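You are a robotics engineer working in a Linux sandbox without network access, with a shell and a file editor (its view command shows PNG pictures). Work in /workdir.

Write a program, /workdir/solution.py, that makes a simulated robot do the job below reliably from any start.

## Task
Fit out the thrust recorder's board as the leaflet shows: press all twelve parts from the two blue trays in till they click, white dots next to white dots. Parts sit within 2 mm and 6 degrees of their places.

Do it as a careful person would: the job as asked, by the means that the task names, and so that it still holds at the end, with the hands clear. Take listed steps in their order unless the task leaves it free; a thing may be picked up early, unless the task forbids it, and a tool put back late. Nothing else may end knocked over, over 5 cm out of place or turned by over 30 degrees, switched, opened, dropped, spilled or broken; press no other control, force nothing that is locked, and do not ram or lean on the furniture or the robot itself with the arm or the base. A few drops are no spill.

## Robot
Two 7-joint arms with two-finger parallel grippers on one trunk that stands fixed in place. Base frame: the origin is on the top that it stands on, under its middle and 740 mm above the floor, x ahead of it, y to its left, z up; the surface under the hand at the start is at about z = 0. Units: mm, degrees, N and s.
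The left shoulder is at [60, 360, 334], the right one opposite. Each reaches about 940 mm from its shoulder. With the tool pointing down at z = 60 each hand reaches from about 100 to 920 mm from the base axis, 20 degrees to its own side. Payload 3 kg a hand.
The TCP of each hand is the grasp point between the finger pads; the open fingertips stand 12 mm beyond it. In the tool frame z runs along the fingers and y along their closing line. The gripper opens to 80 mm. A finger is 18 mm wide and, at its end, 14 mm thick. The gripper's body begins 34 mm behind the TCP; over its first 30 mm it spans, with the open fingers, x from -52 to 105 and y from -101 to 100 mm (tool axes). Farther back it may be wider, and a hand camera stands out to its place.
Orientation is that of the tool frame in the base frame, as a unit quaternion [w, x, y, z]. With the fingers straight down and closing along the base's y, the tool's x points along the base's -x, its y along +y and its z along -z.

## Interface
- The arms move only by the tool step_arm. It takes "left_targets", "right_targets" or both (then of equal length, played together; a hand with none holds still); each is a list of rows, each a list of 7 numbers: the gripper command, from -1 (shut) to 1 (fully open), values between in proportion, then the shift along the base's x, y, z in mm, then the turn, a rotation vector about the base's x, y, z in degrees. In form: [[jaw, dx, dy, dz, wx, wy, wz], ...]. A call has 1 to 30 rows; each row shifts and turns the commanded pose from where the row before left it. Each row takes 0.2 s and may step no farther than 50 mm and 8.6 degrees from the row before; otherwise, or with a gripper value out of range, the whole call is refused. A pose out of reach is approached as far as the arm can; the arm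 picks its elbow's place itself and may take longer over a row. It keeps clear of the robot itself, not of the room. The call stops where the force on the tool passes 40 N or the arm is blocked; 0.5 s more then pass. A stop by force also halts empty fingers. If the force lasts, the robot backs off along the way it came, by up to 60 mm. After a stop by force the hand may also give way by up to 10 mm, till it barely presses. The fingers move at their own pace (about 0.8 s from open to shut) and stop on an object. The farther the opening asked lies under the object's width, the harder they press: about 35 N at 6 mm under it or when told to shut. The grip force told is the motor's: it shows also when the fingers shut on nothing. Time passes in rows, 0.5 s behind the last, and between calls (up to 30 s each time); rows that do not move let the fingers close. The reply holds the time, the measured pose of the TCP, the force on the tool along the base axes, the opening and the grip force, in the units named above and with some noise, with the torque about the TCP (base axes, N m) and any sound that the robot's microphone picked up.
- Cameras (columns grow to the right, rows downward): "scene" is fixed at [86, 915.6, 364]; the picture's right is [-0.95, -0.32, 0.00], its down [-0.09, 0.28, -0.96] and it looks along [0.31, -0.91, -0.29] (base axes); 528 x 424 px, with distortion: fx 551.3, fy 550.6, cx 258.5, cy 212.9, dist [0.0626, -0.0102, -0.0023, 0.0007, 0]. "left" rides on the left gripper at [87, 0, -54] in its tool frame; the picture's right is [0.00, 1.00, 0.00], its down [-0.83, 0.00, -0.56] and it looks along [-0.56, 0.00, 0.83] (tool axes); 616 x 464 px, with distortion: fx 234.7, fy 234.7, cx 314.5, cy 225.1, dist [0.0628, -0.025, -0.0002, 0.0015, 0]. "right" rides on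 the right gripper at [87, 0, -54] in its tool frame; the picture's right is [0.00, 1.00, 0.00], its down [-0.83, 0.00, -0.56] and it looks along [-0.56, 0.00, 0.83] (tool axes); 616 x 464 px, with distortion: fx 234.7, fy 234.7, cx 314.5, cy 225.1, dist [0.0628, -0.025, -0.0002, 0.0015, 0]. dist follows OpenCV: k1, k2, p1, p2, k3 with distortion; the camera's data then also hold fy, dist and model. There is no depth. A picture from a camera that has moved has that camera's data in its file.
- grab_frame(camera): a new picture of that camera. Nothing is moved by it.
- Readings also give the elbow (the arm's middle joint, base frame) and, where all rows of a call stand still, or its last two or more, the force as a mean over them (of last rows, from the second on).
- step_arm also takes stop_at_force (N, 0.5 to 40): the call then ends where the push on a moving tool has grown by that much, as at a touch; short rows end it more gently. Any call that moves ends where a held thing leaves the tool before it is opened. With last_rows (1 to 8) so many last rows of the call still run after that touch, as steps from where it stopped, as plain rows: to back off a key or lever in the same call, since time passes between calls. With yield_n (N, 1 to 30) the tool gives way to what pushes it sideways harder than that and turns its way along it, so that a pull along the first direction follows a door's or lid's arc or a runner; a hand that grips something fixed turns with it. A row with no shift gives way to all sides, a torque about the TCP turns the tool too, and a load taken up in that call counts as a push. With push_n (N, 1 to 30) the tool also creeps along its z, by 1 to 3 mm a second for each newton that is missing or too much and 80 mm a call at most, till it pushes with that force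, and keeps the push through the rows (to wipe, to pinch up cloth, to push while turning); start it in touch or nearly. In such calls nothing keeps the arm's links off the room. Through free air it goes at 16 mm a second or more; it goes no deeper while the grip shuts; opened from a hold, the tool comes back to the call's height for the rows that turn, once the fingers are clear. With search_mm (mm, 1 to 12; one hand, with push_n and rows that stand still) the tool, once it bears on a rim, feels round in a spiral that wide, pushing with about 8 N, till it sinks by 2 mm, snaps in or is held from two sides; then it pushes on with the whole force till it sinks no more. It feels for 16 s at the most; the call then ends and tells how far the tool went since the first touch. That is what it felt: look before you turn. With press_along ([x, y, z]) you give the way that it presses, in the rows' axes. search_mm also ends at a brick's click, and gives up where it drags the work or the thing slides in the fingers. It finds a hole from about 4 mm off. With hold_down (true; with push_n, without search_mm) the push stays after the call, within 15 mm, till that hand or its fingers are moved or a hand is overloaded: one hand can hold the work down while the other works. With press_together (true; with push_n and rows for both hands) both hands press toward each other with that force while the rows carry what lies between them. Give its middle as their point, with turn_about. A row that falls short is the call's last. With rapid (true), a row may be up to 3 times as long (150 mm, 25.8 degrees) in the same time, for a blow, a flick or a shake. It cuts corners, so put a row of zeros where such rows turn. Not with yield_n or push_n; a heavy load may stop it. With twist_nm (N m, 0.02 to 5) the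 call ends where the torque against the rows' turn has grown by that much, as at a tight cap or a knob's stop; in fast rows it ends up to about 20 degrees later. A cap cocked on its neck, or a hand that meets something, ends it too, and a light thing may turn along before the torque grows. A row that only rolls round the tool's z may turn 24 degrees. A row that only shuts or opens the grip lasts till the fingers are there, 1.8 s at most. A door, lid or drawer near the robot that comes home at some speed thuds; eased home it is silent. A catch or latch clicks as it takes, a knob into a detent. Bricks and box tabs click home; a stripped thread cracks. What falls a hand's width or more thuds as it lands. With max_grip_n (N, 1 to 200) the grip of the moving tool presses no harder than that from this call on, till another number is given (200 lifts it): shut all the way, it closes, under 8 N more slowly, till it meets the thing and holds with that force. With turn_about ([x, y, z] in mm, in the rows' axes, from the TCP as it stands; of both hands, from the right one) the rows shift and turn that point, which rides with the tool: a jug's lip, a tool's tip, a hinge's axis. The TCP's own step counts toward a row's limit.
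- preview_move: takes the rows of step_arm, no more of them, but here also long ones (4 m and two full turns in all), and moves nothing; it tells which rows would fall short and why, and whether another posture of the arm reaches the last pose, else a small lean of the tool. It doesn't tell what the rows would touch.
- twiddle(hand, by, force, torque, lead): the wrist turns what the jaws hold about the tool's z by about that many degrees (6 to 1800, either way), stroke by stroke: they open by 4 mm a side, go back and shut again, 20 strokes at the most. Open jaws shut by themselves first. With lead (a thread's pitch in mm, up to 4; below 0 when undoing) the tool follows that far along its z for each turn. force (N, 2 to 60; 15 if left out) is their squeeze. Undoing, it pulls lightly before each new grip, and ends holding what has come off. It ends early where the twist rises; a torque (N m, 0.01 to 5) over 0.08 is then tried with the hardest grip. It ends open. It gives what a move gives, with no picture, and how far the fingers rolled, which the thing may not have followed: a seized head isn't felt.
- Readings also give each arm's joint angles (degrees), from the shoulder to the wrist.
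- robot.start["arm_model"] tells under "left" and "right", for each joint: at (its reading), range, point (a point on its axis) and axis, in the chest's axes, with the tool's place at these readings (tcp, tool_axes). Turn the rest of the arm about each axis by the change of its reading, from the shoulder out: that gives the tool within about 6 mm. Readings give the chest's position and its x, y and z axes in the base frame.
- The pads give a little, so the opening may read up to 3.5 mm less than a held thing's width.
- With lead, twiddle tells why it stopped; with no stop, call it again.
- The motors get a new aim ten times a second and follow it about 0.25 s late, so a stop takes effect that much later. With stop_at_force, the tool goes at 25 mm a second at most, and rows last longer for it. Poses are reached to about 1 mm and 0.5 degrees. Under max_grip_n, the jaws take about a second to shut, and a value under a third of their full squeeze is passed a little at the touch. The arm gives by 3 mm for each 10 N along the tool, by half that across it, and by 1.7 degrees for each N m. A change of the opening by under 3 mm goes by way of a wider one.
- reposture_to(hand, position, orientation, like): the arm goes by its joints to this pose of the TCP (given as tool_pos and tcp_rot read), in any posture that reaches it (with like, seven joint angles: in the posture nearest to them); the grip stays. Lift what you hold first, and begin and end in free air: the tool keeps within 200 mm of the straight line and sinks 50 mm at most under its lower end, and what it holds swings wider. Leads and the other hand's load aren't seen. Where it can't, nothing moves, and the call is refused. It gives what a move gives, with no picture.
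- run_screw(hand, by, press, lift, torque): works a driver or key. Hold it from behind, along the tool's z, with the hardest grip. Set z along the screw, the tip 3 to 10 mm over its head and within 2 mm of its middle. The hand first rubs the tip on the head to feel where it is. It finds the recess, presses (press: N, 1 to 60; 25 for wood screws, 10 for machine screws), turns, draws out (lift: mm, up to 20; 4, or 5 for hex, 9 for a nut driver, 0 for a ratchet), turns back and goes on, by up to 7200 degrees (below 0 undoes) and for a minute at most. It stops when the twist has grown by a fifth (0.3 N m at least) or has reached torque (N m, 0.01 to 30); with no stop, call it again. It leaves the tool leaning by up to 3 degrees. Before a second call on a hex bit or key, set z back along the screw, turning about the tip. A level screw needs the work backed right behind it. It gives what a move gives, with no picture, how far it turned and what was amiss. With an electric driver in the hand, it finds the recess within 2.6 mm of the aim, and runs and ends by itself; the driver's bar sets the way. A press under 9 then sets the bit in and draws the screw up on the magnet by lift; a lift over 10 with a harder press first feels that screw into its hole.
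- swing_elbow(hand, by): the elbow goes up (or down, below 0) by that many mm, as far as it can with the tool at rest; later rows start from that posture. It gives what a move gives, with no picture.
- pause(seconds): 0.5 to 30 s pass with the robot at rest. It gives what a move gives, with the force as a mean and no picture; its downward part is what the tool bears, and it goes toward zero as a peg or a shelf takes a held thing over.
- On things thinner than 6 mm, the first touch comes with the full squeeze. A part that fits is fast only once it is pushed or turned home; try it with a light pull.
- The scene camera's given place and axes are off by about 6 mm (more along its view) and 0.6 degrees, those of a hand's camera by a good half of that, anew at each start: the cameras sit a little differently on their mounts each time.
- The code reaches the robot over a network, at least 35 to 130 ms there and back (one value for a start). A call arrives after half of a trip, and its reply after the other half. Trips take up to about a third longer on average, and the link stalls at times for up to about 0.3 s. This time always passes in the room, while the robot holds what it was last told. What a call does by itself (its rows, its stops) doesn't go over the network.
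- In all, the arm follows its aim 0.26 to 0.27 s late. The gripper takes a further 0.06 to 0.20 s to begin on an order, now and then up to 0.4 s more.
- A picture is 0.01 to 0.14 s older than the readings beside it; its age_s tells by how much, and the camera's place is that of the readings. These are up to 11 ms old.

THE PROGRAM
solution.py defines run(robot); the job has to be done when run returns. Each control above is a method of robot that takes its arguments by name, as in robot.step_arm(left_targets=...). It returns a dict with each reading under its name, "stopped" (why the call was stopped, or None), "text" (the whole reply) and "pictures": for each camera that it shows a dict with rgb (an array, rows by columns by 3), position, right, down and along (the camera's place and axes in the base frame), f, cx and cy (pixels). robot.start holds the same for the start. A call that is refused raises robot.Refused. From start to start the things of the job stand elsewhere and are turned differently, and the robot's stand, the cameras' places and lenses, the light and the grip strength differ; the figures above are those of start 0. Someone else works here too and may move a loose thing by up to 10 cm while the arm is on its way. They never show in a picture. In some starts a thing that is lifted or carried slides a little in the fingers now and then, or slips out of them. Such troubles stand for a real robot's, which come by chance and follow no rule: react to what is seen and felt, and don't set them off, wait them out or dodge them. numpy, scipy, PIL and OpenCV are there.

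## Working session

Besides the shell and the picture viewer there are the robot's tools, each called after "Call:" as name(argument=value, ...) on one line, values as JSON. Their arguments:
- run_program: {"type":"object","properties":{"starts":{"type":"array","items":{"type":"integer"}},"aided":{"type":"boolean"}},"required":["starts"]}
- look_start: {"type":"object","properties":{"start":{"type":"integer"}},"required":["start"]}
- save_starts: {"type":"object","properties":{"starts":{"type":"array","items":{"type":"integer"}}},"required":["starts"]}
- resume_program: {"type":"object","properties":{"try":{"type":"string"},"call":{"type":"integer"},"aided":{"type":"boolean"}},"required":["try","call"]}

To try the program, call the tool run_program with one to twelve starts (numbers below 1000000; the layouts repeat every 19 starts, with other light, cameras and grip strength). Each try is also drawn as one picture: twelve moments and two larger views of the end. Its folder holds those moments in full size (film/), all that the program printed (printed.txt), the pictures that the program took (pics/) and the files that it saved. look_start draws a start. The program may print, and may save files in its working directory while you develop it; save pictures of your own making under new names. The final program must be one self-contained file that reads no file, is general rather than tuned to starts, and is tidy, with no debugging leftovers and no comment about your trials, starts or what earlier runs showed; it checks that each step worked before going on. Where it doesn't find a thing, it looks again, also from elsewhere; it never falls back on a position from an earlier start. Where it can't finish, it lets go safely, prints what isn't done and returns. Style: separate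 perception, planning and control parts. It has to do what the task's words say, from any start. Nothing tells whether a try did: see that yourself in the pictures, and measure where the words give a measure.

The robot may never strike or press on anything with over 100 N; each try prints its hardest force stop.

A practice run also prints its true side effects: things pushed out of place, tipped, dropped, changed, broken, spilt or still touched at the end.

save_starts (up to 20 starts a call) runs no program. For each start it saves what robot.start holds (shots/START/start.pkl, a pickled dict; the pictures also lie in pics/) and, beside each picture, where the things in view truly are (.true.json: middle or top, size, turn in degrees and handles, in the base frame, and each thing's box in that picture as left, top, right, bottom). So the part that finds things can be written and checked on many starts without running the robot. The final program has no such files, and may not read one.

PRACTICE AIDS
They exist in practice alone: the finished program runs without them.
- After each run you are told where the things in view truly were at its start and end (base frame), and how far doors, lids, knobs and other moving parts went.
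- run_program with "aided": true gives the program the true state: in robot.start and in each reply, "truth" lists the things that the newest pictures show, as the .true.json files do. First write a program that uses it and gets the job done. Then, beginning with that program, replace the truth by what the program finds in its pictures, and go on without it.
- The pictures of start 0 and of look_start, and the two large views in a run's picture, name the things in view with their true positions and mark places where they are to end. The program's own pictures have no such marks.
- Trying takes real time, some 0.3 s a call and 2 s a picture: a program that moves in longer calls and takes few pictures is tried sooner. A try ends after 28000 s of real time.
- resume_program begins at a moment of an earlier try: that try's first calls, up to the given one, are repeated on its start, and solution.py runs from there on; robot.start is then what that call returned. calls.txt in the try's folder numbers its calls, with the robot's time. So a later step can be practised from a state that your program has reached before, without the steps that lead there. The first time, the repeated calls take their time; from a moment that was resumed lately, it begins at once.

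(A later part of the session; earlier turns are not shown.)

```bash
cd /workdir; cat src/n_sight.py src/o_holds.py src/p_plans.py
```

```text
# ======================================================================================================================
# Planning: where to look from
# ======================================================================================================================

EYE_PLACE, EYE_SLANT = np.array([87., 0, -54]), 34.

# Between the hands, in their own axes: where the taker starts, the two poses that it looks from, and the giver's retreat.
STAND_OFF, LOOK_ASKANCE, LOOK_CLOSE, BACK_OFF = (Pose([x, 0, -z]) for x, z in ((0, 110), (-45, 70), (0, 22), (0, 70)))


def vantage(target, yaw, tilt, slant, distance, aside=0.):
    """The tool's pose from which its camera sees a target from that distance, and that far from straight above."""
    turn = hand_turn(yaw, tilt)
    return Pose(target - distance * hand_turn(yaw, slant) @ rot(X * aside)[:, 2] - turn @ EYE_PLACE, turn)


def overhead_poses(y, x=390.):
    """Poses for a look straight down from high above, the best first."""
    return [vantage(np.array([x - back, y, 0]), 0, -EYE_SLANT, 0, 340) for back in (0, 40, 80)]


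def survey_places(middle, count):
    """The places (y, x) to survey the table from: a row across it and two near the robot; not the same each time."""
    shift = (0, 35, -35)[count % 3]
    row = [(middle + offset + shift, 390 - abs(shift)) for offset in (-410, -240, -70, 70, 240, 410)]
    return row + [(y + shift / 2, 240.) for y in (-150, 150)]


def parking_poses(hand):
    """Where a hand waits, high up at its own side; the best first."""
    return [Pose([x, 350 * side_of(hand), z], DOWN) for x, z in ((350, 660), (400, 570), (430, 470))]


def calibration_poses(hand, board):
    """For each of several quite different views of the board, the poses that would do, the best first."""
    ahead = bearing(hand, board.p) / 3
    wishes = ((0, -32, 0, 50), (0, 8, 0, -50), (-75, -15, 0, 0), (-35, -30, -40, -40), (35, 0, -20, 40), (75, -15, 0, 0))
    return [[vantage(board.p + [x, y, DECK_Z], ahead + yaw * share, tilt, tilt + EYE_SLANT - 4, distance)
             for distance, share in ((155, 1), (185, 1), (185, .6), (230, .6))] for yaw, tilt, x, y in wishes]


def new_angle_on(place, finding, views):
    """A measure of misfit for the direction of a look: first from above, then unlike the others and at the part's top."""
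    top = finding.pose.R[:, 2] if finding else Z

    def misfit(direction):
        if not views:
            return angle_between(direction, Z)
        nearest = min(angle_between(direction, view.camera.p - place) for view in views)
        return 1.5 * max(0, 38 - nearest) + (abs(top[2]) < .7) * max(0, angle_between(direction, top) - 55)

    return misfit


def close_poses(scene, tools, target, misfit, liked):
    """Hands and poses for a close look at a place, the best first.

    `tools` has each hand's present pose, `misfit` tells by how many degrees a direction to look from is off the wish.
    """
    choices = []
    for yaw, tilt, dip, aside, distance in itertools.product(range(-180, 180, 30), (12, 0, -20, -35, -50), (4, -12, -30),
                                                             (0, 25, -25), (130, 170, 220)):
        pose = vantage(target, yaw, tilt, tilt + EYE_SLANT + dip, distance, aside)
        direction = pose(EYE_PLACE) - target
        if angle_between(direction, Z) < 52:
            cost = misfit(direction) / 7 + (distance - 130) / 25 + (abs(dip) + abs(aside)) / 30 + abs(tilt + 10) / 40
            for hand, tool in tools.items():
                swing = abs(wrist_turn(hand, pose) - wrist_turn(hand, tool))
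                choices.append((cost + strain(hand, pose) + swing / 120 + 3 * (hand != liked), hand, pose))
    obstacles, seen = scene.obstacles(), collections.Counter()
    for cost, hand, pose in sorted(choices, key=first):
        body, eye, turn = hand_boxes(FULL_OPENING).at(pose), pose(EYE_PLACE), (hand, *pose.R.round(2).flat)
        if (np.isfinite(cost) and seen[turn] < 2 and body.bottom() > 30 and body.gap(obstacles) > 6
                and Boxes.rod(eye, target + 20 * unit(eye - target)).gap(scene.bulky) > 0):
            seen[turn] += 1
            yield hand, pose


# ======================================================================================================================
# Planning: how to hold a part
# ======================================================================================================================

PLAYS = (4., 3., 2.)  # how much room each finger may be given as it comes down beside a part


class Hold:
    """A way to hold a part from one side: the tool's pose in its frame, the width held, the openings before and after."""

    def __init__(self, side, tool, least_width, width, play, cost):
        self.side, self.tool, self.cost = side, tool, cost
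        self.least_width, self.width = least_width, width  # these differ where pins may or may not meet a finger
        self.opening, self.letting_go = int(round(width + 2 * play)), int(round(width + 4))


def extent(kind, direction):
    """Half the size of a part's body along a direction of its own frame."""
    half = np.ptp(kind.body, axis=0) / 2
    if kind.is_round:
        return half[0] * norm(direction[:2]) + half[2] * abs(direction[2])
    return half @ abs(direction)


def upper_side(kind, pose):
    """The side of a part that faces up, as a direction in its own frame."""
    up = pose.R[2]
    if kind.is_round and abs(up[2]) < .7:
        return unit(up * [1, 1, 0])
    axis = abs(up * [1, 1, 1 + .6 * kind.is_flat]).argmax()
    return np.eye(3)[axis] * np.sign(up[axis])


def closing_lines(kind, side):
    """The directions in which the fingers can close when they come from that side."""
    if abs(side[2]) > .7:
        return [rot(Z * turn)[:, 1] for turn in range(0, 360, 15 if kind.is_round else 90)]
    return [np.cross(side, Z), np.cross(Z, side), Z, -Z]


def hold_at(kind, side, line, bite, slide=0., tilt=0., play=4., cost=0.):
    """Fingers that come from a side, close along a line and reach `bite` past the body's near face."""
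    across = np.cross(side, line)
    turn = np.array([across, line, -side]).T @ rot(-Y * tilt)
    lowest_corner = FINGER_REACH * abs(turn[:, 2] @ side) + FINGER_WIDTH / 2 * abs(turn[:, 0] @ side)
    place = (kind.body.mean(0) + side * (extent(kind, side) - bite + lowest_corner)
             + across * (slide - 9 * turn[:, 2] @ across))
    width = 2 * extent(kind, line)
    if abs(line[2]) > .7:
        place, width = place - Z * (kind.body[:, 2].mean() - kind.height / 2), kind.height
    return Hold(side, Pose(place, turn), 2 * extent(kind, line), width, play, cost)


def bites(kind, side):
    """How far the fingers may reach down a part, the firmest first."""
    if kind.is_flat and abs(side[2]) > .7:
        return [3.4] if side[2] > 0 else [4.3, 2.6]
    full = 2 * extent(kind, side) - (1.5 if abs(side[2]) > .7 else .9)
    shallow = (9.5,) if kind.is_round and abs(side[2]) < .7 else (6.5, 3.8)
    return [min(full, 12.)] + [bite for bite in shallow if bite < full - 1]


def holds(kind, side, tilts, farthest):
    """The holds on a part from one side with these tilts, off its middle by so much at most; the best first."""
    found = []
    for line in closing_lines(kind, side):
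        room = extent(kind, np.cross(side, line))
        steps = [step for step in (3, 6, 9, 13) if step <= min(farthest, room + 2 * (not kind.is_round))]
        slides = [0] + steps + [-step for step in steps]
        for (rank, bite), slide, tilt, play in itertools.product(enumerate(bites(kind, side)), slides, tilts, PLAYS):
            cost = (rank + abs(slide) / 4 + abs(tilt) / 12 + (4 - play) / 1.5 + 4 * (abs(line[2]) > .7)
                    + (extent(kind, line) > room + 1) * (2 if room < 4 else .5))
            deeper = kind.is_flat * (side[2] > .7) * min(abs(tilt) / 12, 3)
            found.append(hold_at(kind, side, line, bite + deeper, slide, tilt, play, cost))
    return sorted(found, key=lambda hold: hold.cost)


def handover_holds(kind, side):
    """Pairs of holds for turning a part pins-down: one hand has it from the given side, the other takes it from above."""
    pairs, half = [], extent(kind, Z)
    for line, flip, play in itertools.product(closing_lines(kind, side), (1, -1), PLAYS):
        if abs(line[2]) > .7:
            continue
        cost = (4 - play) / 1.5
        if kind.is_flat:
            givers = [hold_at(kind, side, line, bite, play=play) for bite in bites(kind, side)] * int(side[2] < -.7)
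            taker = hold_at(kind, Z, flip * np.cross(Z, line), bites(kind, Z)[0])
        else:
            taker = hold_at(kind, Z, flip * line, half - .5)
            if side[2] < -.7:
                givers = [hold_at(kind, side, line, half - 1, play=play)]
            else:
                camera_up = np.cross(side, line)[2]
                givers = [hold_at(kind, side, line, bites(kind, side)[0], -camera_up * (FINGER_WIDTH / 2 + 1), play=play)]
                cost += 2 * (camera_up > 0) + (taker.tool.R[:, 0] @ side > 0)
        for rank, giver in enumerate(givers):
            if HAND_BOXES.at(giver.tool).gap(HAND_BOXES.at(taker.tool)) > 2:
                giver.cost = cost + rank
                pairs.append((giver, taker))
    return sorted(pairs, key=lambda pair: pair[0].cost)


def meeting_poses(giver_hand, giver, taker):
    """Poses of a part in mid-air at which the two hands, leaning toward each other, could both hold it."""
    one, two = -giver.tool.R[:, 2], -taker.tool.R[:, 2]
    toward = unit(one - two)
    if norm(one + two) > .5:
        ups, heights = [unit(one + two)], (140, 220)
    else:
        cameras = giver.tool.R[:, 0] + taker.tool.R[:, 0]
        ups, heights = [unit(cameras if norm(cameras) > .5 else giver.tool.R[:, 0]) * sign for sign in (1, -1)], (200, 300)
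    for spin, z, x, up in itertools.product((0, 25, -25, 50, -50), heights, (400, 350, 300), ups):
        outward = rot(Z * spin) @ Y * side_of(giver_hand)
        turn = np.array([outward, Z, np.cross(outward, Z)]).T @ np.array([toward, up, np.cross(toward, up)])
        yield Pose([x, 0, z], turn)


# ======================================================================================================================
# Planning: what to do with a part. Each function gives its choices, the best first; the arm's reach is asked later.
# ======================================================================================================================

def approach(tool):
    """The poses by which a hand leaves a part that it has gripped: straight up, then back along its fingers."""
    lifted = tool.shifted(16 * Z)
    return [lifted, lifted.shifted(26 * unit(Z - tool.R[:, 2]))]


def way_down(tool):
    """The poses by which a hand comes down to a part: from where it may come to any way, to where it grips."""
    return approach(tool)[::-1] + [tool]


def room_for(tool, opening, obstacles, floor=0.):
    """How much room the open hand has at a pose and on its way there; below zero if it would touch something."""
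    body = hand_boxes(opening)
    if body.at(tool).bottom() < floor + .3:
        return -1.
    room = body.at(tool).gap(obstacles)
    return room if room < 0 else min([room] + [body.at(pose).gap(obstacles) for pose in approach(tool)])


def tightness(room):
    return np.inf if room < .4 else max(0., 3 - room) * .7


def pick_choices(scene, part, options):
    """Those of the holds that a hand can take on a part where it lies: (cost, hand, hold)."""
    obstacles, floor = scene.obstacles(part), lowest(part.kind, part.pose)
    choices, counts = [], collections.Counter()
    for hold in options:
        tool, turn = part.pose @ hold.tool, tuple(hold.tool.R.round(2).flat)
        strains = {hand: strain(hand, tool) for hand in SHOULDERS}
        if counts[turn] < 6 and min(strains.values()) < np.inf and tool.R[2, 2] < -.5:
            cost = hold.cost + tightness(room_for(tool, hold.opening, obstacles, floor))
            counts[turn] += cost < np.inf
            choices += [(cost + strains[hand], hand, hold) for hand in SHOULDERS if cost + strains[hand] < np.inf]
    return sorted(choices, key=first)


def one_of_each_turn(choices):
    """The best choice for each hand and each way of turning it."""
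    best = {}
    for choice in sorted(choices, key=first):
        best.setdefault((choice[1], *choice[2].tool.R.round(2).flat), choice)
    return [choice[1:] for choice in best.values()]


def seat_choices(scene, socket, hand, grip, opening, coming_from=None):
    """The poses of the part, in the board's frame, at which a hand with that grip can seat it: (cost, pose)."""
    obstacles = scene.obstacles(socket)
    choices = []
    for spin in socket.kind.spins():
        seat = socket.seat @ Pose(R=spin)
        tool = scene.board @ seat @ grip.inv()
        cost = strain(hand, tool)
        if cost < np.inf:
            swing = abs(wrist_turn(hand, tool) - wrist_turn(hand, coming_from or tool))
            choices.append((cost + swing / 150 + tightness(room_for(tool, opening, obstacles) + .5), seat))
    return sorted((choice for choice in choices if choice[0] < np.inf), key=first)


def direct_plans(scene, part, socket, liked):
    """Ways for one hand to take an upright part and seat it: (hand, hold, the tool's pose at the socket)."""
    plans = []
    for cost, hand, hold in pick_choices(scene, part, holds(part.kind, Z, (0, 12, -12), 3))[:60]:
        for more, seat in seat_choices(scene, socket, hand, hold.tool.inv(), hold.letting_go)[:1]:
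            plans.append((cost + more + .7 * (hand != liked), hand, hold, scene.board @ seat @ hold.tool))
    return one_of_each_turn(plans)[:12]


def handover_plans(scene, part, socket):
    """Ways to turn a part pins-down between the hands: (first hand, its hold, the other's hold, where they meet, seats)."""
    pairs = dict(handover_holds(part.kind, upper_side(part.kind, part.pose)))
    obstacles, plans = scene.obstacles(part), []
    for cost, hand, giver in pick_choices(scene, part, list(pairs)):
        taker, other = pairs[giver], other_hand(hand)
        seats = seat_choices(scene, socket, other, taker.tool.inv(), taker.letting_go)[:1]
        if not seats and not (part.kind.is_flat or part.kind.is_round or part.kind is RELAY):
            continue
        meetings = (meeting for meeting in meeting_poses(hand, giver, taker) if all(
            abs(wrist_turn(name, meeting @ hold.tool)) < WRIST_RANGE
            and (hand_boxes(hold.opening) + HAND_BOXES.at(Pose([-20, 0, -80]))).at(meeting @ hold.tool).gap(obstacles) > 8
            for name, hold in ((hand, giver), (other, taker))))
        ends = [scene.board @ seat @ taker.tool for _, seat in seats]
        for rank, meeting in enumerate(itertools.islice(meetings, 0, 24, 3)):
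            plans.append((cost + (seats[0][0] if seats else 4) + rank, hand, giver, taker, meeting, ends))
    return [plan[1:] for plan in sorted(plans, key=first)[:40]]


def move_plans(scene, part):
    """Any way at all to take a part, so as to put it down where there is more room: (hand, hold)."""
    options = holds(part.kind, upper_side(part.kind, part.pose), (0, 12, -12, 22, -22, 33, -33, 45, -45, 56, -56), 13)
    return one_of_each_turn(pick_choices(scene, part, options))[:30]


def resting_tools(scene, hand, tool, kind, grip, hold):
    """Poses of the tool at which a held part lies level at a roomy place, with the side up that the hand came from."""
    rest = least_turn(hold.side, Z) if hold.side[2] > -.7 else rot(X * 180)
    obstacles, spots = scene.obstacles(), []
    for x, y in itertools.product(range(190, 470, 20), range(-330, 340, 20)):
        spot = np.array([x, y + scene.board.p[1] / 2, 0.])
        if (Boxes.column(spot, kind.radius + 24, 0, 50) + Boxes.column(spot, 115, 55, 130)).gap(obstacles, 1.) > 0:
            spots.append((sum(easiest_strain(name, spot) for name in SHOULDERS) + norm((spot - tool.p)[:2]) / 300, spot))
    for _, spot in sorted(spots, key=first)[:40:4]:
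        choices = []
        for turn in range(0, 360, 45):
            lying = Pose(R=rot(Z * (heading(scene.board.R[:, 0]) + turn)) @ rest)
            lying = lying.shifted(spot - lying(kind.shape.middle) * FLAT[:3] + Z * (scene.floor_at(spot) - lowest(kind, lying)))
            goal = lying @ grip.inv()
            if room_for(goal, hold.letting_go + 6, obstacles, -5) > 3:
                choices.append((strain(hand, goal) + abs(wrist_turn(hand, goal)) / 100 + abs(wrap(turn)) / 200, goal))
        yield from (goal for cost, goal in sorted(choices, key=first)[:2] if cost < np.inf)


def drag_plans(scene, part):
    """Ways to draw a part out of a corner under the shut fingertips: (hand, the tool's pose on the part, the shift)."""
    obstacles, own = scene.obstacles(part), part.boxes()
    top = part.pose(part.kind.shape.corners)[:, 2].max()
    middle = np.r_[part.pose(part.kind.body.mean(0))[:2], top]
    nearest = min(SHOULDERS.values(), key=lambda shoulder: norm(shoulder - middle))
    shifts = []
    for turn in range(0, 360, 15):
        shift = rot(Z * turn) @ X * 28
        rooms = [own.at(Pose(share * shift)).gap(obstacles, 20.) for share in (0, .3, .6, 1)]
        if min(rooms[1:]) > min(rooms[0], 1.) - .5:
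            outward = unit((middle - nearest) * FLAT[:3]) @ shift * (norm((middle - nearest)[:2]) < 270)
            shifts.append((rooms[-1] + outward, shift))
    plans, yaws = [], heading(middle - nearest) + np.arange(0, 360, 30)
    for rank, (_, shift) in enumerate(sorted(shifts, key=first, reverse=True)[:3]):
        for yaw, tilt, roll, ahead in itertools.product(yaws, (0, 25, -25, -45, -54, -60), (0, 25, -25), (0, 6)):
            turn = hand_turn(yaw, tilt, roll)
            tips = rectangle(FINGER_REACH * Z, FINGER_WIDTH / 2 * X, FINGER_THICKNESS * Y) @ turn.T
            tool = Pose(middle + ahead * unit(shift) - tips[tips[:, 2] < tips[:, 2].min() + 1].mean(0), turn)
            strains = {hand: strain(hand, tool) for hand in SHOULDERS}
            if min(strains.values()) < np.inf and min(room_for(pose, 0, obstacles) for pose in (tool, tool.shifted(shift))) > .2:
                plans += [(strains[hand] + rank / 2 + abs(tilt) / 15 + abs(roll) / 8 + ahead / 4, hand, tool, shift)
                          for hand in SHOULDERS if strains[hand] < np.inf]
    return [plan[1:] for plan in sorted(plans, key=first)[:120:2]]


def pushing_tools(scene, socket, hand, top):
    """Poses at which the shut fingertips rest on the middle of a socket's place, at that height above the table."""
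    obstacles, choices = scene.obstacles(socket), []
    for turn in range(0, 360, 90):
        tool = scene.board @ Pose([*socket.seat.p[:2], top + FINGER_REACH], hand_turn(turn))
        choices.append((strain(hand, tool) + tightness(room_for(tool, 0, obstacles)) + turn % 180 / 30, tool))
    return [tool for cost, tool in sorted(choices, key=first) if cost < np.inf]
```

```bash
cd /workdir; cat src/r_arm.py src/s_scout.py
```

```text
# ======================================================================================================================
# Control: one arm
# ======================================================================================================================

class Setback(Exception):
    """A step did not work out; the message tells how."""


class Load:
    """A part in a hand: the hold that was taken, the part's pose in the tool's frame and the width that the jaws read."""

    def __init__(self, kind, hold, grip, width):
        self.kind, self.hold, self.grip, self.width = kind, hold, grip, width
        self.origins = []  # the tool's pose where the part lay, if this hand has picked it up


def rows_along(start, way, jaw, pace=45., turn=8.):
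    """Rows of step_arm that lead through the poses."""
    rows = []
    for pose in way:
        twist = start.twist_to(pose)
        count = int(np.ceil(max(norm(twist[:3]) / pace, norm(twist[3:]) / turn, 1)))
        rows += [[jaw, *map(float, twist / count)]] * count
        start = pose
    return rows


class Arm:
    """One arm with its hand and its camera. Every move is laid out from where the hand is measured to be."""

    EMPTY_WIDTH = 1.5

    def __init__(self, robot, name, readings):
        self.robot, self.name, self.readings = robot, name, readings
        self.opening, self.load = FULL_OPENING, None
        self.table_z, self.clicks = 0., 0
        self.eye = self.pose.inv() @ camera_of(robot.start['pictures'][name])
        chest = Pose(readings['chest position'], np.transpose(readings['chest axes']))
        self.linkage = Linkage(robot.start['arm_model'][name], chest)

    def reading(self, what):
        return self.readings[f'{self.name}_{what}']

    @property
    def pose(self):
        return Pose(self.reading('tool_pos'), Rotation.from_quat(np.roll(self.reading('tcp_rot'), -1)).as_matrix())

    @property
    def posture(self):
        return np.array(self.reading('joint angles'), float)

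    @property
    def width(self):
        return float(self.reading('gripper_width'))

    @property
    def force(self):
        return np.array(self.reading('ft_force'), float)

    @property
    def jaw(self):
        return float(np.clip(2 * self.opening / FULL_OPENING - 1, -1, 1))

    @property
    def body(self):
        """The boxes of the hand and of what it holds, in the tool's frame."""
        boxes = hand_boxes(round(self.width))
        return boxes + Boxes.between(*self.load.kind.shape.bounds).at(self.load.grip) if self.load else boxes

    @property
    def boxes(self):
        """The boxes of the whole arm where it is."""
        points = self.linkage.frames(self.posture)[0][0]
        return self.body.at(self.pose) + Boxes.rod(*points[1:3], 70) + Boxes.rod(*points[3:5], 70)

    def still(self, count):
        return [[self.jaw, 0, 0, 0, 0, 0, 0]] * count

    def play(self, rows, **options):
        """Runs the rows; gives the reason if they were stopped."""
        for begin in range(0, len(rows), 30):
            self.heed(self.robot.step_arm(**{f'{self.name}_targets': rows[begin:begin + 30]}, **options))
            if self.readings['stopped']:
                return self.readings['stopped']
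        return None

    def heed(self, reply):
        """Takes in the reply to a move: listens for a click, and makes sure that what was held still is."""
        self.readings.update(reply)
        self.clicks += any(line.startswith('heard') and 'snap' in line for line in reply['text'].splitlines())
        load = self.load
        if load and self.width < self.EMPTY_WIDTH:
            self.load = None
            raise Setback(f'the {load.kind.name} slipped out of the {self.name} hand')
        if load and abs(self.width - load.width) > 3:
            load.width = self.width
            raise Setback(f'the {load.kind.name} has turned in the {self.name} hand')

    def step(self, shift, rest=2):
        """Shifts the aim of the hand, whether or not the hand can follow it."""
        return self.play([[self.jaw, *map(float, shift), 0, 0, 0]] + self.still(rest))

    def follow(self, way, pace=45., rest=1):
        """Moves through free air. What the arm had given under a load is made up in a second move."""
        stopped = self.play(rows_along(self.pose, way, self.jaw, pace) + self.still(rest))
        if not stopped and 3 < norm(way[-1].p - self.pose.p) < 15:
            self.play(rows_along(self.pose, way[-1:], self.jaw, pace) + self.still(rest))
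        self.check_arrival(way[-1])

    def swing(self, posture):
        """Goes by the joints to a posture; tells whether the robot took that on."""
        pose = self.linkage.tools(posture)[0]
        turn = np.roll(Rotation.from_matrix(pose.R).as_quat(), 1)
        try:
            self.heed(self.robot.reposture_to(hand=self.name, position=pose.p.tolist(), orientation=turn.tolist(),
                                              like=posture.tolist()))
        except self.robot.Refused:
            return False
        self.check_arrival(pose)
        return True

    def check_arrival(self, pose):
        stopped, miss = self.readings['stopped'], self.pose.twist_to(pose)
        if stopped or norm(miss[:3]) > 5 or norm(miss[3:]) > 4:
            raise Setback(f'the {self.name} hand did not get where it was sent ({stopped or "out of reach"})')

    def try_gliding(self, ways, onward=()):
        """Follows the first of the ways that the robot finds open, and open on from there; tells whether one was."""
        for way in ways:
            rows = rows_along(self.pose, [*way, *onward], self.jaw, 1e4, 1e4)
            if 'every row' in self.robot.preview_move(**{f'{self.name}_targets': rows})['text']:
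                self.follow(way, 30. if self.load else 45., 2)
                return True
        return False

    def settle(self, pose, back, within=.5):
        """Comes exactly to a pose. The joints stick a little, so each correction comes in anew from `back`."""
        self.follow([pose.shifted(back), pose], 15.)
        for _ in range(4):
            miss = self.pose.twist_to(pose)
            if norm(np.cross(miss[:3], unit(back))) < within and norm(miss[:3]) < 1.2 and norm(miss[3:]) < .6:
                break
            self.follow([pose.shifted(back), pose.shifted(back), pose.shifted(back / 2), pose])

    def feel(self, shift, force):
        """Moves slowly by the shift, or till it meets that force; tells whether it met it."""
        return bool(self.play(rows_along(self.pose, [self.pose.shifted(shift)], self.jaw, 3.), stop_at_force=force))

    def ease_in(self, pose, direction, distance, force):
        """Lines up short of a pose and feels its way there along a direction. Gives how far short it was stopped."""
        self.settle(pose.shifted(-distance * direction), -5 * direction)
        for _ in range(2):
            left = (pose.p - self.pose.p) @ direction
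            if left > .5 and self.feel(left * direction, force):
                self.step(-.4 * direction)
                break
        return (pose.p - self.pose.p) @ direction

    def set_opening(self, opening):
        if opening != self.opening:
            self.opening = opening
            self.play(self.still(2))

    def grip(self, kind, pose, hold):
        """Shuts the fingers on a part. They centre it and square it up, but leave it where it is along their pads."""
        self.set_opening(0)
        self.play(self.still(2))
        if not max(hold.least_width - 3.5, self.EMPTY_WIDTH) < self.width < hold.width + 1.5:
            self.set_opening(max(hold.opening, self.width + 4))
            raise Setback(f'the {self.name} hand did not get a proper hold of the {kind.name}')
        grip = hold.tool.inv()
        off = (self.pose.inv() @ pose).p - grip.p
        self.load = Load(kind, hold, grip.shifted(off * [1, 0, 1]), self.width)

    def release(self, wider=0):
        hold, self.load = self.load.hold, None
        self.set_opening(max(hold.letting_go, self.width + 4) + wider)

    def leave(self):
        """Rises from a part, as far as the arm can follow."""
        stopped = self.play(rows_along(self.pose, approach(self.pose), self.jaw, 14.) + self.still(2))
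        if stopped:
            raise Setback(f'the {self.name} hand is caught ({stopped})')

    def press(self, goal, entry, step, limit):
        """Pushes down in small steps till something clicks or resists, and eases off.

        `goal` is the tool's pose with the part home, `entry` how far above that the part meets its socket. Tells
        whether it clicked and how far above the goal the tool ended.
        """
        self.settle(goal.shifted((entry + 3) * Z), 4 * Z, .35)
        aim, clicks = self.pose.p[2], self.clicks
        while self.clicks == clicks and aim > goal.p[2] - 14:
            stopped, aim = self.step(-step * Z), aim - step
            if stopped or self.force[2] > (min(limit, 11) if self.pose.p[2] > goal.p[2] + entry else limit):
                break
        if self.clicks > clicks and limit > 10:
            self.step(-step * Z)
            aim -= step
        height = self.pose.p[2] - goal.p[2]
        self.step(.8 * max(self.pose.p[2] - aim, 0) * Z)
        return self.clicks > clicks, height

    def is_held_down(self):
        """Pulls up lightly, and tells whether the held part resists."""
        self.step(3.5 * Z, 3)
        resists = self.force[2] < -4
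        if resists:
            self.step(-3 * Z)
        return resists

    def look(self):
        """A new view from the hand's camera, placed by the tool's own reading, with the hand itself masked out."""
        view = View(self.robot.grab_frame(camera=self.name)['pictures'][self.name], self.name, self.pose, self.eye)
        return view.without(Shape(finger_solids(self.width) + HAND_SOLIDS[:1]), view.tool)


# ======================================================================================================================
# Control: two arms in one room
# ======================================================================================================================

class Hands:
    """Moves the hands about the scene. While one works, the other waits high up at its side."""

    def __init__(self, robot, scene):
        readings = dict(robot.start)
        self.arms = {hand: Arm(robot, hand, readings) for hand in SHOULDERS}
        self.scene, self.active = scene, 'left'

    def navigator(self, arm):
        other = self.arms[other_hand(arm.name)].boxes
        return Navigator(arm.name, arm.linkage, arm.body, self.scene.obstacles() + other, self.scene.bulky + other)

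    def reaches(self, hand, goal, *onward):
        """Whether an arm has a posture for a pose and for gliding on from there, once the other arm is out of its way."""
        navigator = Navigator(hand, self.arms[hand].linkage, HAND_BOXES, self.scene.obstacles(), self.scene.bulky)
        return bool(navigator.entries(goal, onward, Navigator.HEIGHTS[0]))

    def try_hop(self, arm, goal, *onward, room=0.):
        """As try_travel, for a goal so near that the hand can glide there."""
        navigator = self.navigator(arm)
        return (arm.body.at(goal).gap(navigator.obstacles) > room
                and arm.try_gliding(navigator.short_ways(arm.posture, arm.pose, goal, onward), onward))

    def try_travel(self, arm, goal, *onward, room=0.):
        """Takes a hand to a pose that leaves it so much room and from which it can glide on; tells whether it did."""
        navigator = self.navigator(arm)
        if arm.body.at(goal).gap(navigator.obstacles) <= room:
            return False
        if self.try_hop(arm, goal, *onward):
            return True
        for height in Navigator.HEIGHTS:
            for entry in navigator.entries(goal, onward, height):
                arm.try_gliding(navigator.exits(arm.posture, arm.pose, height))
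                postures = navigator.swings(arm.posture, entry)
                if postures and all(arm.swing(posture) for posture in postures):
                    return arm.try_gliding([[goal]], onward)
        return False

    def park(self, arm):
        goals = parking_poses(arm.name)
        if min(norm(goal.p - arm.pose.p) for goal in goals) > 40 and not any(self.try_travel(arm, goal) for goal in goals):
            raise Setback(f'the {arm.name} hand finds no way aside')

    def park_both(self):
        for arm in sorted(self.arms.values(), key=lambda arm: side_of(arm.name) * arm.pose.p[1]):
            self.park(arm)

    def rise(self):
        """Takes both hands straight up from where they start, and aside."""
        for arm in self.arms.values():
            self.scene.note_room(arm.pose.p[1] - 135, arm.pose.p[1] + 135)
            arm.follow([arm.pose.at_height(max(arm.pose.p[2], 400))])
        self.park_both()

    def engage(self, hand):
        """Makes room for a hand; gives its arm."""
        self.park(self.arms[other_hand(hand)])
        self.active = hand
        if self.scene.board:
            self.scene.board = self.scene.board.at_height(self.arms[hand].table_z)
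        return self.arms[hand]


# ======================================================================================================================
# Control: looking about
# ======================================================================================================================

class Scout:
    """Takes the cameras to where they are needed and keeps the scene up to date."""

    SURE_LIKENESS, LEAST_LIKENESS = .32, .2

    def __init__(self, hands, scene):
        self.hands, self.scene, self.surveys = hands, scene, 0

    def view_from(self, hand, poses):
        """A view from the first of the poses that the hand can get to, in a list; an empty one if it gets to none."""
        for pose in poses:
            if self.hands.reaches(hand, pose) and self.hands.try_travel(self.hands.engage(hand), pose, room=4.):
                return [self.hands.arms[hand].look()]
        return []

    def views_from_above(self, places):
        """Views from above places (y, x): first by the hand that is at work, then by the other; each from the middle out."""
        side = side_of(self.hands.active)
        return [view for y, x in sorted(places, key=lambda place: (side * place[0] <= 0, abs(place[0])))
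                for view in self.view_from('left' if y > 0 else 'right', overhead_poses(y, x))]

    def plain(self, view):
        return in_plain_light(view, view.outline(BOARD_BASE, self.scene.board))

    def look_at(self, place, misfit, hands):
        """A close view of a place, from the direction with the least misfit that one of the hands can manage; or None."""
        tools = {hand: self.hands.arms[hand].pose for hand in hands}
        liked = min(hands, key=lambda hand: easiest_strain(hand, place) + .5 * (hand != self.hands.active))
        for hand, pose in itertools.islice(close_poses(self.scene, tools, place, misfit, liked), 60):
            for view in self.view_from(hand, [pose]):
                return self.plain(view)
        return None

    def spot_board(self, views):
        """Searches views from above for the board; tells whether one shows it clearly."""
        likeness, board = max((search_board(view, self.scene.seated) for view in views), key=first, default=(0, None))
        if likeness > (self.LEAST_LIKENESS + self.SURE_LIKENESS) / 2:
            self.scene.board = board
        return likeness > self.SURE_LIKENESS

    def get_bearings(self):
        """Finds the board and the leaflet, and by the board each camera's true place on its hand."""
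        views = []
        for ys in ((80, -80), (-200, 200), (0, 320)):
            views += self.views_from_above([(y, 390) for y in ys])
            if self.spot_board(views):
                break
        if self.scene.board is None:
            raise Setback('the board is nowhere to be seen')
        self.scene.note_leaflet(Overview(views, self.scene.board), np.array([15, 28, 15]))
        self.scene.note_room(self.scene.board.p[1] - 600, self.scene.board.p[1] + 600)
        for hand in (self.hands.active, other_hand(self.hands.active)):
            self.calibrate(hand)

    def calibrate(self, hand):
        arm = self.hands.arms[hand]
        for _ in range(3):
            views = [view for poses in calibration_poses(hand, self.scene.board) for view in self.view_from(hand, poses)]
            table_z = self.feel_table_height(arm)
            if len(views) >= 3 and abs(table_z) < 3:
                eye, board, misfit = calibrate(views, arm.eye, self.scene.board.at_height(table_z))
                if misfit < 2:
                    arm.eye, arm.table_z, self.scene.board = eye, board.p[2], board
                    return
            self.spot_board(self.view_from(hand, overhead_poses(self.scene.board.p[1])))
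        raise Setback(f'the views of the {hand} camera do not agree')

    def feel_table_height(self, arm):
        """The table's height as this arm has it, by a light touch on the empty socket in the middle of the board."""
        socket = min(SOCKETS, key=lambda socket: norm(socket.seat.p))
        arm.set_opening(0)
        for tool in pushing_tools(self.scene, socket, arm.name, SOCKET_Z):
            if self.hands.try_travel(arm, *way_down(tool)):
                arm.follow(approach(tool)[:1], 15.)
                arm.feel(-22 * Z, 3.)
                arm.play(arm.still(2))
                height = arm.pose.p[2] - FINGER_REACH - SOCKET_Z
                arm.leave()
                return height
        return 0.

    def survey(self):
        """Looks the whole table over."""
        views = self.views_from_above(survey_places(self.scene.board.p[1], self.surveys))
        self.surveys += 1
        if len(views) < 3:
            raise Setback('the table cannot be surveyed')
        near = sorted(views, key=lambda view: norm(view.camera.p - self.scene.board.p))[:2]
        if not (self.follow_board(near[0]) or self.spot_board(near)):
            self.spot_board(views)
        self.scene.note_all(Overview(views, self.scene.board))

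    def follow_board(self, view):
        """Refines the board's pose by a view; tells whether the view shows it about where it was."""
        likeness, board = track_board(view, self.scene.board, self.scene.seated)
        is_there = likeness > (self.LEAST_LIKENESS if norm(self.scene.board.twist_to(board)) < 3 else self.SURE_LIKENESS)
        if is_there:
            table_z = self.hands.arms[view.hand].table_z
            self.scene.board = fit_board(view, board.at_height(table_z), self.scene.seated)[0]
        return is_there

    def find(self, kind):
        """A loose part of a kind, looked at closely. If none is where the survey had one, the table is surveyed anew."""
        for is_fresh in (False, True):
            if is_fresh:
                self.survey()
            for part in sorted(self.scene.parts, key=lambda part: (part.pose is None, not part.is_likely)):
                if kind in part.kinds and part in self.scene.parts and not part.views:
                    self.examine(part)
                if part.views and part.kind is kind:
                    self.examine_round(part)
                    if part in self.scene.parts:
                        return part
        raise Setback(f'no {kind.name} is to be seen')

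    def examine_round(self, part):
        """Looks closely at whatever lies so near a part that the fingers could meet it."""
        for other in list(self.scene.parts):
            if other in self.scene.parts and other.pose is None and other.is_likely and other.boxes().gap(part.boxes(), 30) < 25:
                self.examine(other)

    def examine(self, part):
        """Finds what a part is and how it lies, and the same for its neighbours. If nothing is there, it is struck off."""
        scene, hands, place = self.scene, list(SHOULDERS), part.place
        taken, views, finding = [], [], None
        while len(taken) < (4 if finding else 2) and len(views) < (2 if finding and finding.margin > .03 else 3):
            view = self.look_at(place, new_angle_on(place, finding, taken), hands)
            if view is None:
                break
            taken, hands = taken + [view], [view.hand]
            better = recognise(part.kinds, views + [view], place, scene.floor_at(place), scene.known(part), 7 if finding else 10)
            if better:
                views, finding, place = views + [view], better, better.pose(better.kind.shape.middle)
        if len(views) < 2:
            scene.parts.remove(part)
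            return
        scene.note_part(part, finding, views)
        for other in list(scene.parts):
            if other in scene.parts and other.pose is None and other.is_likely and norm(other.place - part.place) < 70:
                finding = recognise(other.kinds, views, other.place, scene.floor_at(other.place), scene.known())
                if finding:
                    scene.note_part(other, finding, [])

    def confirm(self, part, arm):
        """Makes sure, from just above a part, that it is still there; and finds its pose as this arm has it."""
        views = [view for view in part.views if view.hand == arm.name] + [self.plain(arm.look())]
        pose, strength = refit(part.kind, views, part.pose, self.scene.known(part), [2, 2, .3, .1, .1, 2])
        if strength < .5 or norm(pose.p - part.pose.p) > 5:
            part.forget()
            raise Setback(f'the {part.kind.name} is no longer where it was')
        part.identify(part.kind, pose, views)

    def check_grip(self, arm):
        """Finds how the held part sits in the hand now. Gives the view, without the part."""
        view, load = arm.look(), arm.load
        load.grip = fit_grip(view.unmasked(), load.kind, load.grip)
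        return view.without(load.kind.shape, view.tool @ load.grip)

    def views_of_offered(self, arm, tool):
        """Takes a hand to just short of a pose at which it can take a part from the other. Gives two views on the way."""
        if self.hands.try_travel(arm, tool @ STAND_OFF, tool @ LOOK_CLOSE):
            self.hands.try_hop(arm, tool @ LOOK_ASKANCE, room=3.)
            view = arm.look()
            if self.hands.try_hop(arm, tool @ LOOK_CLOSE, room=3.):
                return [view.unmasked(), arm.look().unmasked()]
        raise Setback(f'the {arm.name} hand cannot get at what the other holds out')

    def shows_seated(self, view, socket, seat):
        pose = self.scene.board @ seat
        found, strength = refit(socket.kind, [view], pose, self.scene.known(), [2, 2, .3, .1, .1, 3])
        return strength > 0 and norm(found.p - pose.p) < 2.5 and socket.kind.turn_between(found, pose) < 8

    def sees_seated(self, arm, socket, seat):
        """Looks whether a part is in its socket; in doubt, from further sides."""
        views, place = [self.plain(arm.look())], self.scene.board(seat.p)
        while not self.shows_seated(views[-1], socket, seat):
            view = self.look_at(place, new_angle_on(place, None, views), [arm.name]) if len(views) < 3 else None
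            if view is None:
                return False
            self.follow_board(view)
            views.append(view)
        return True
```

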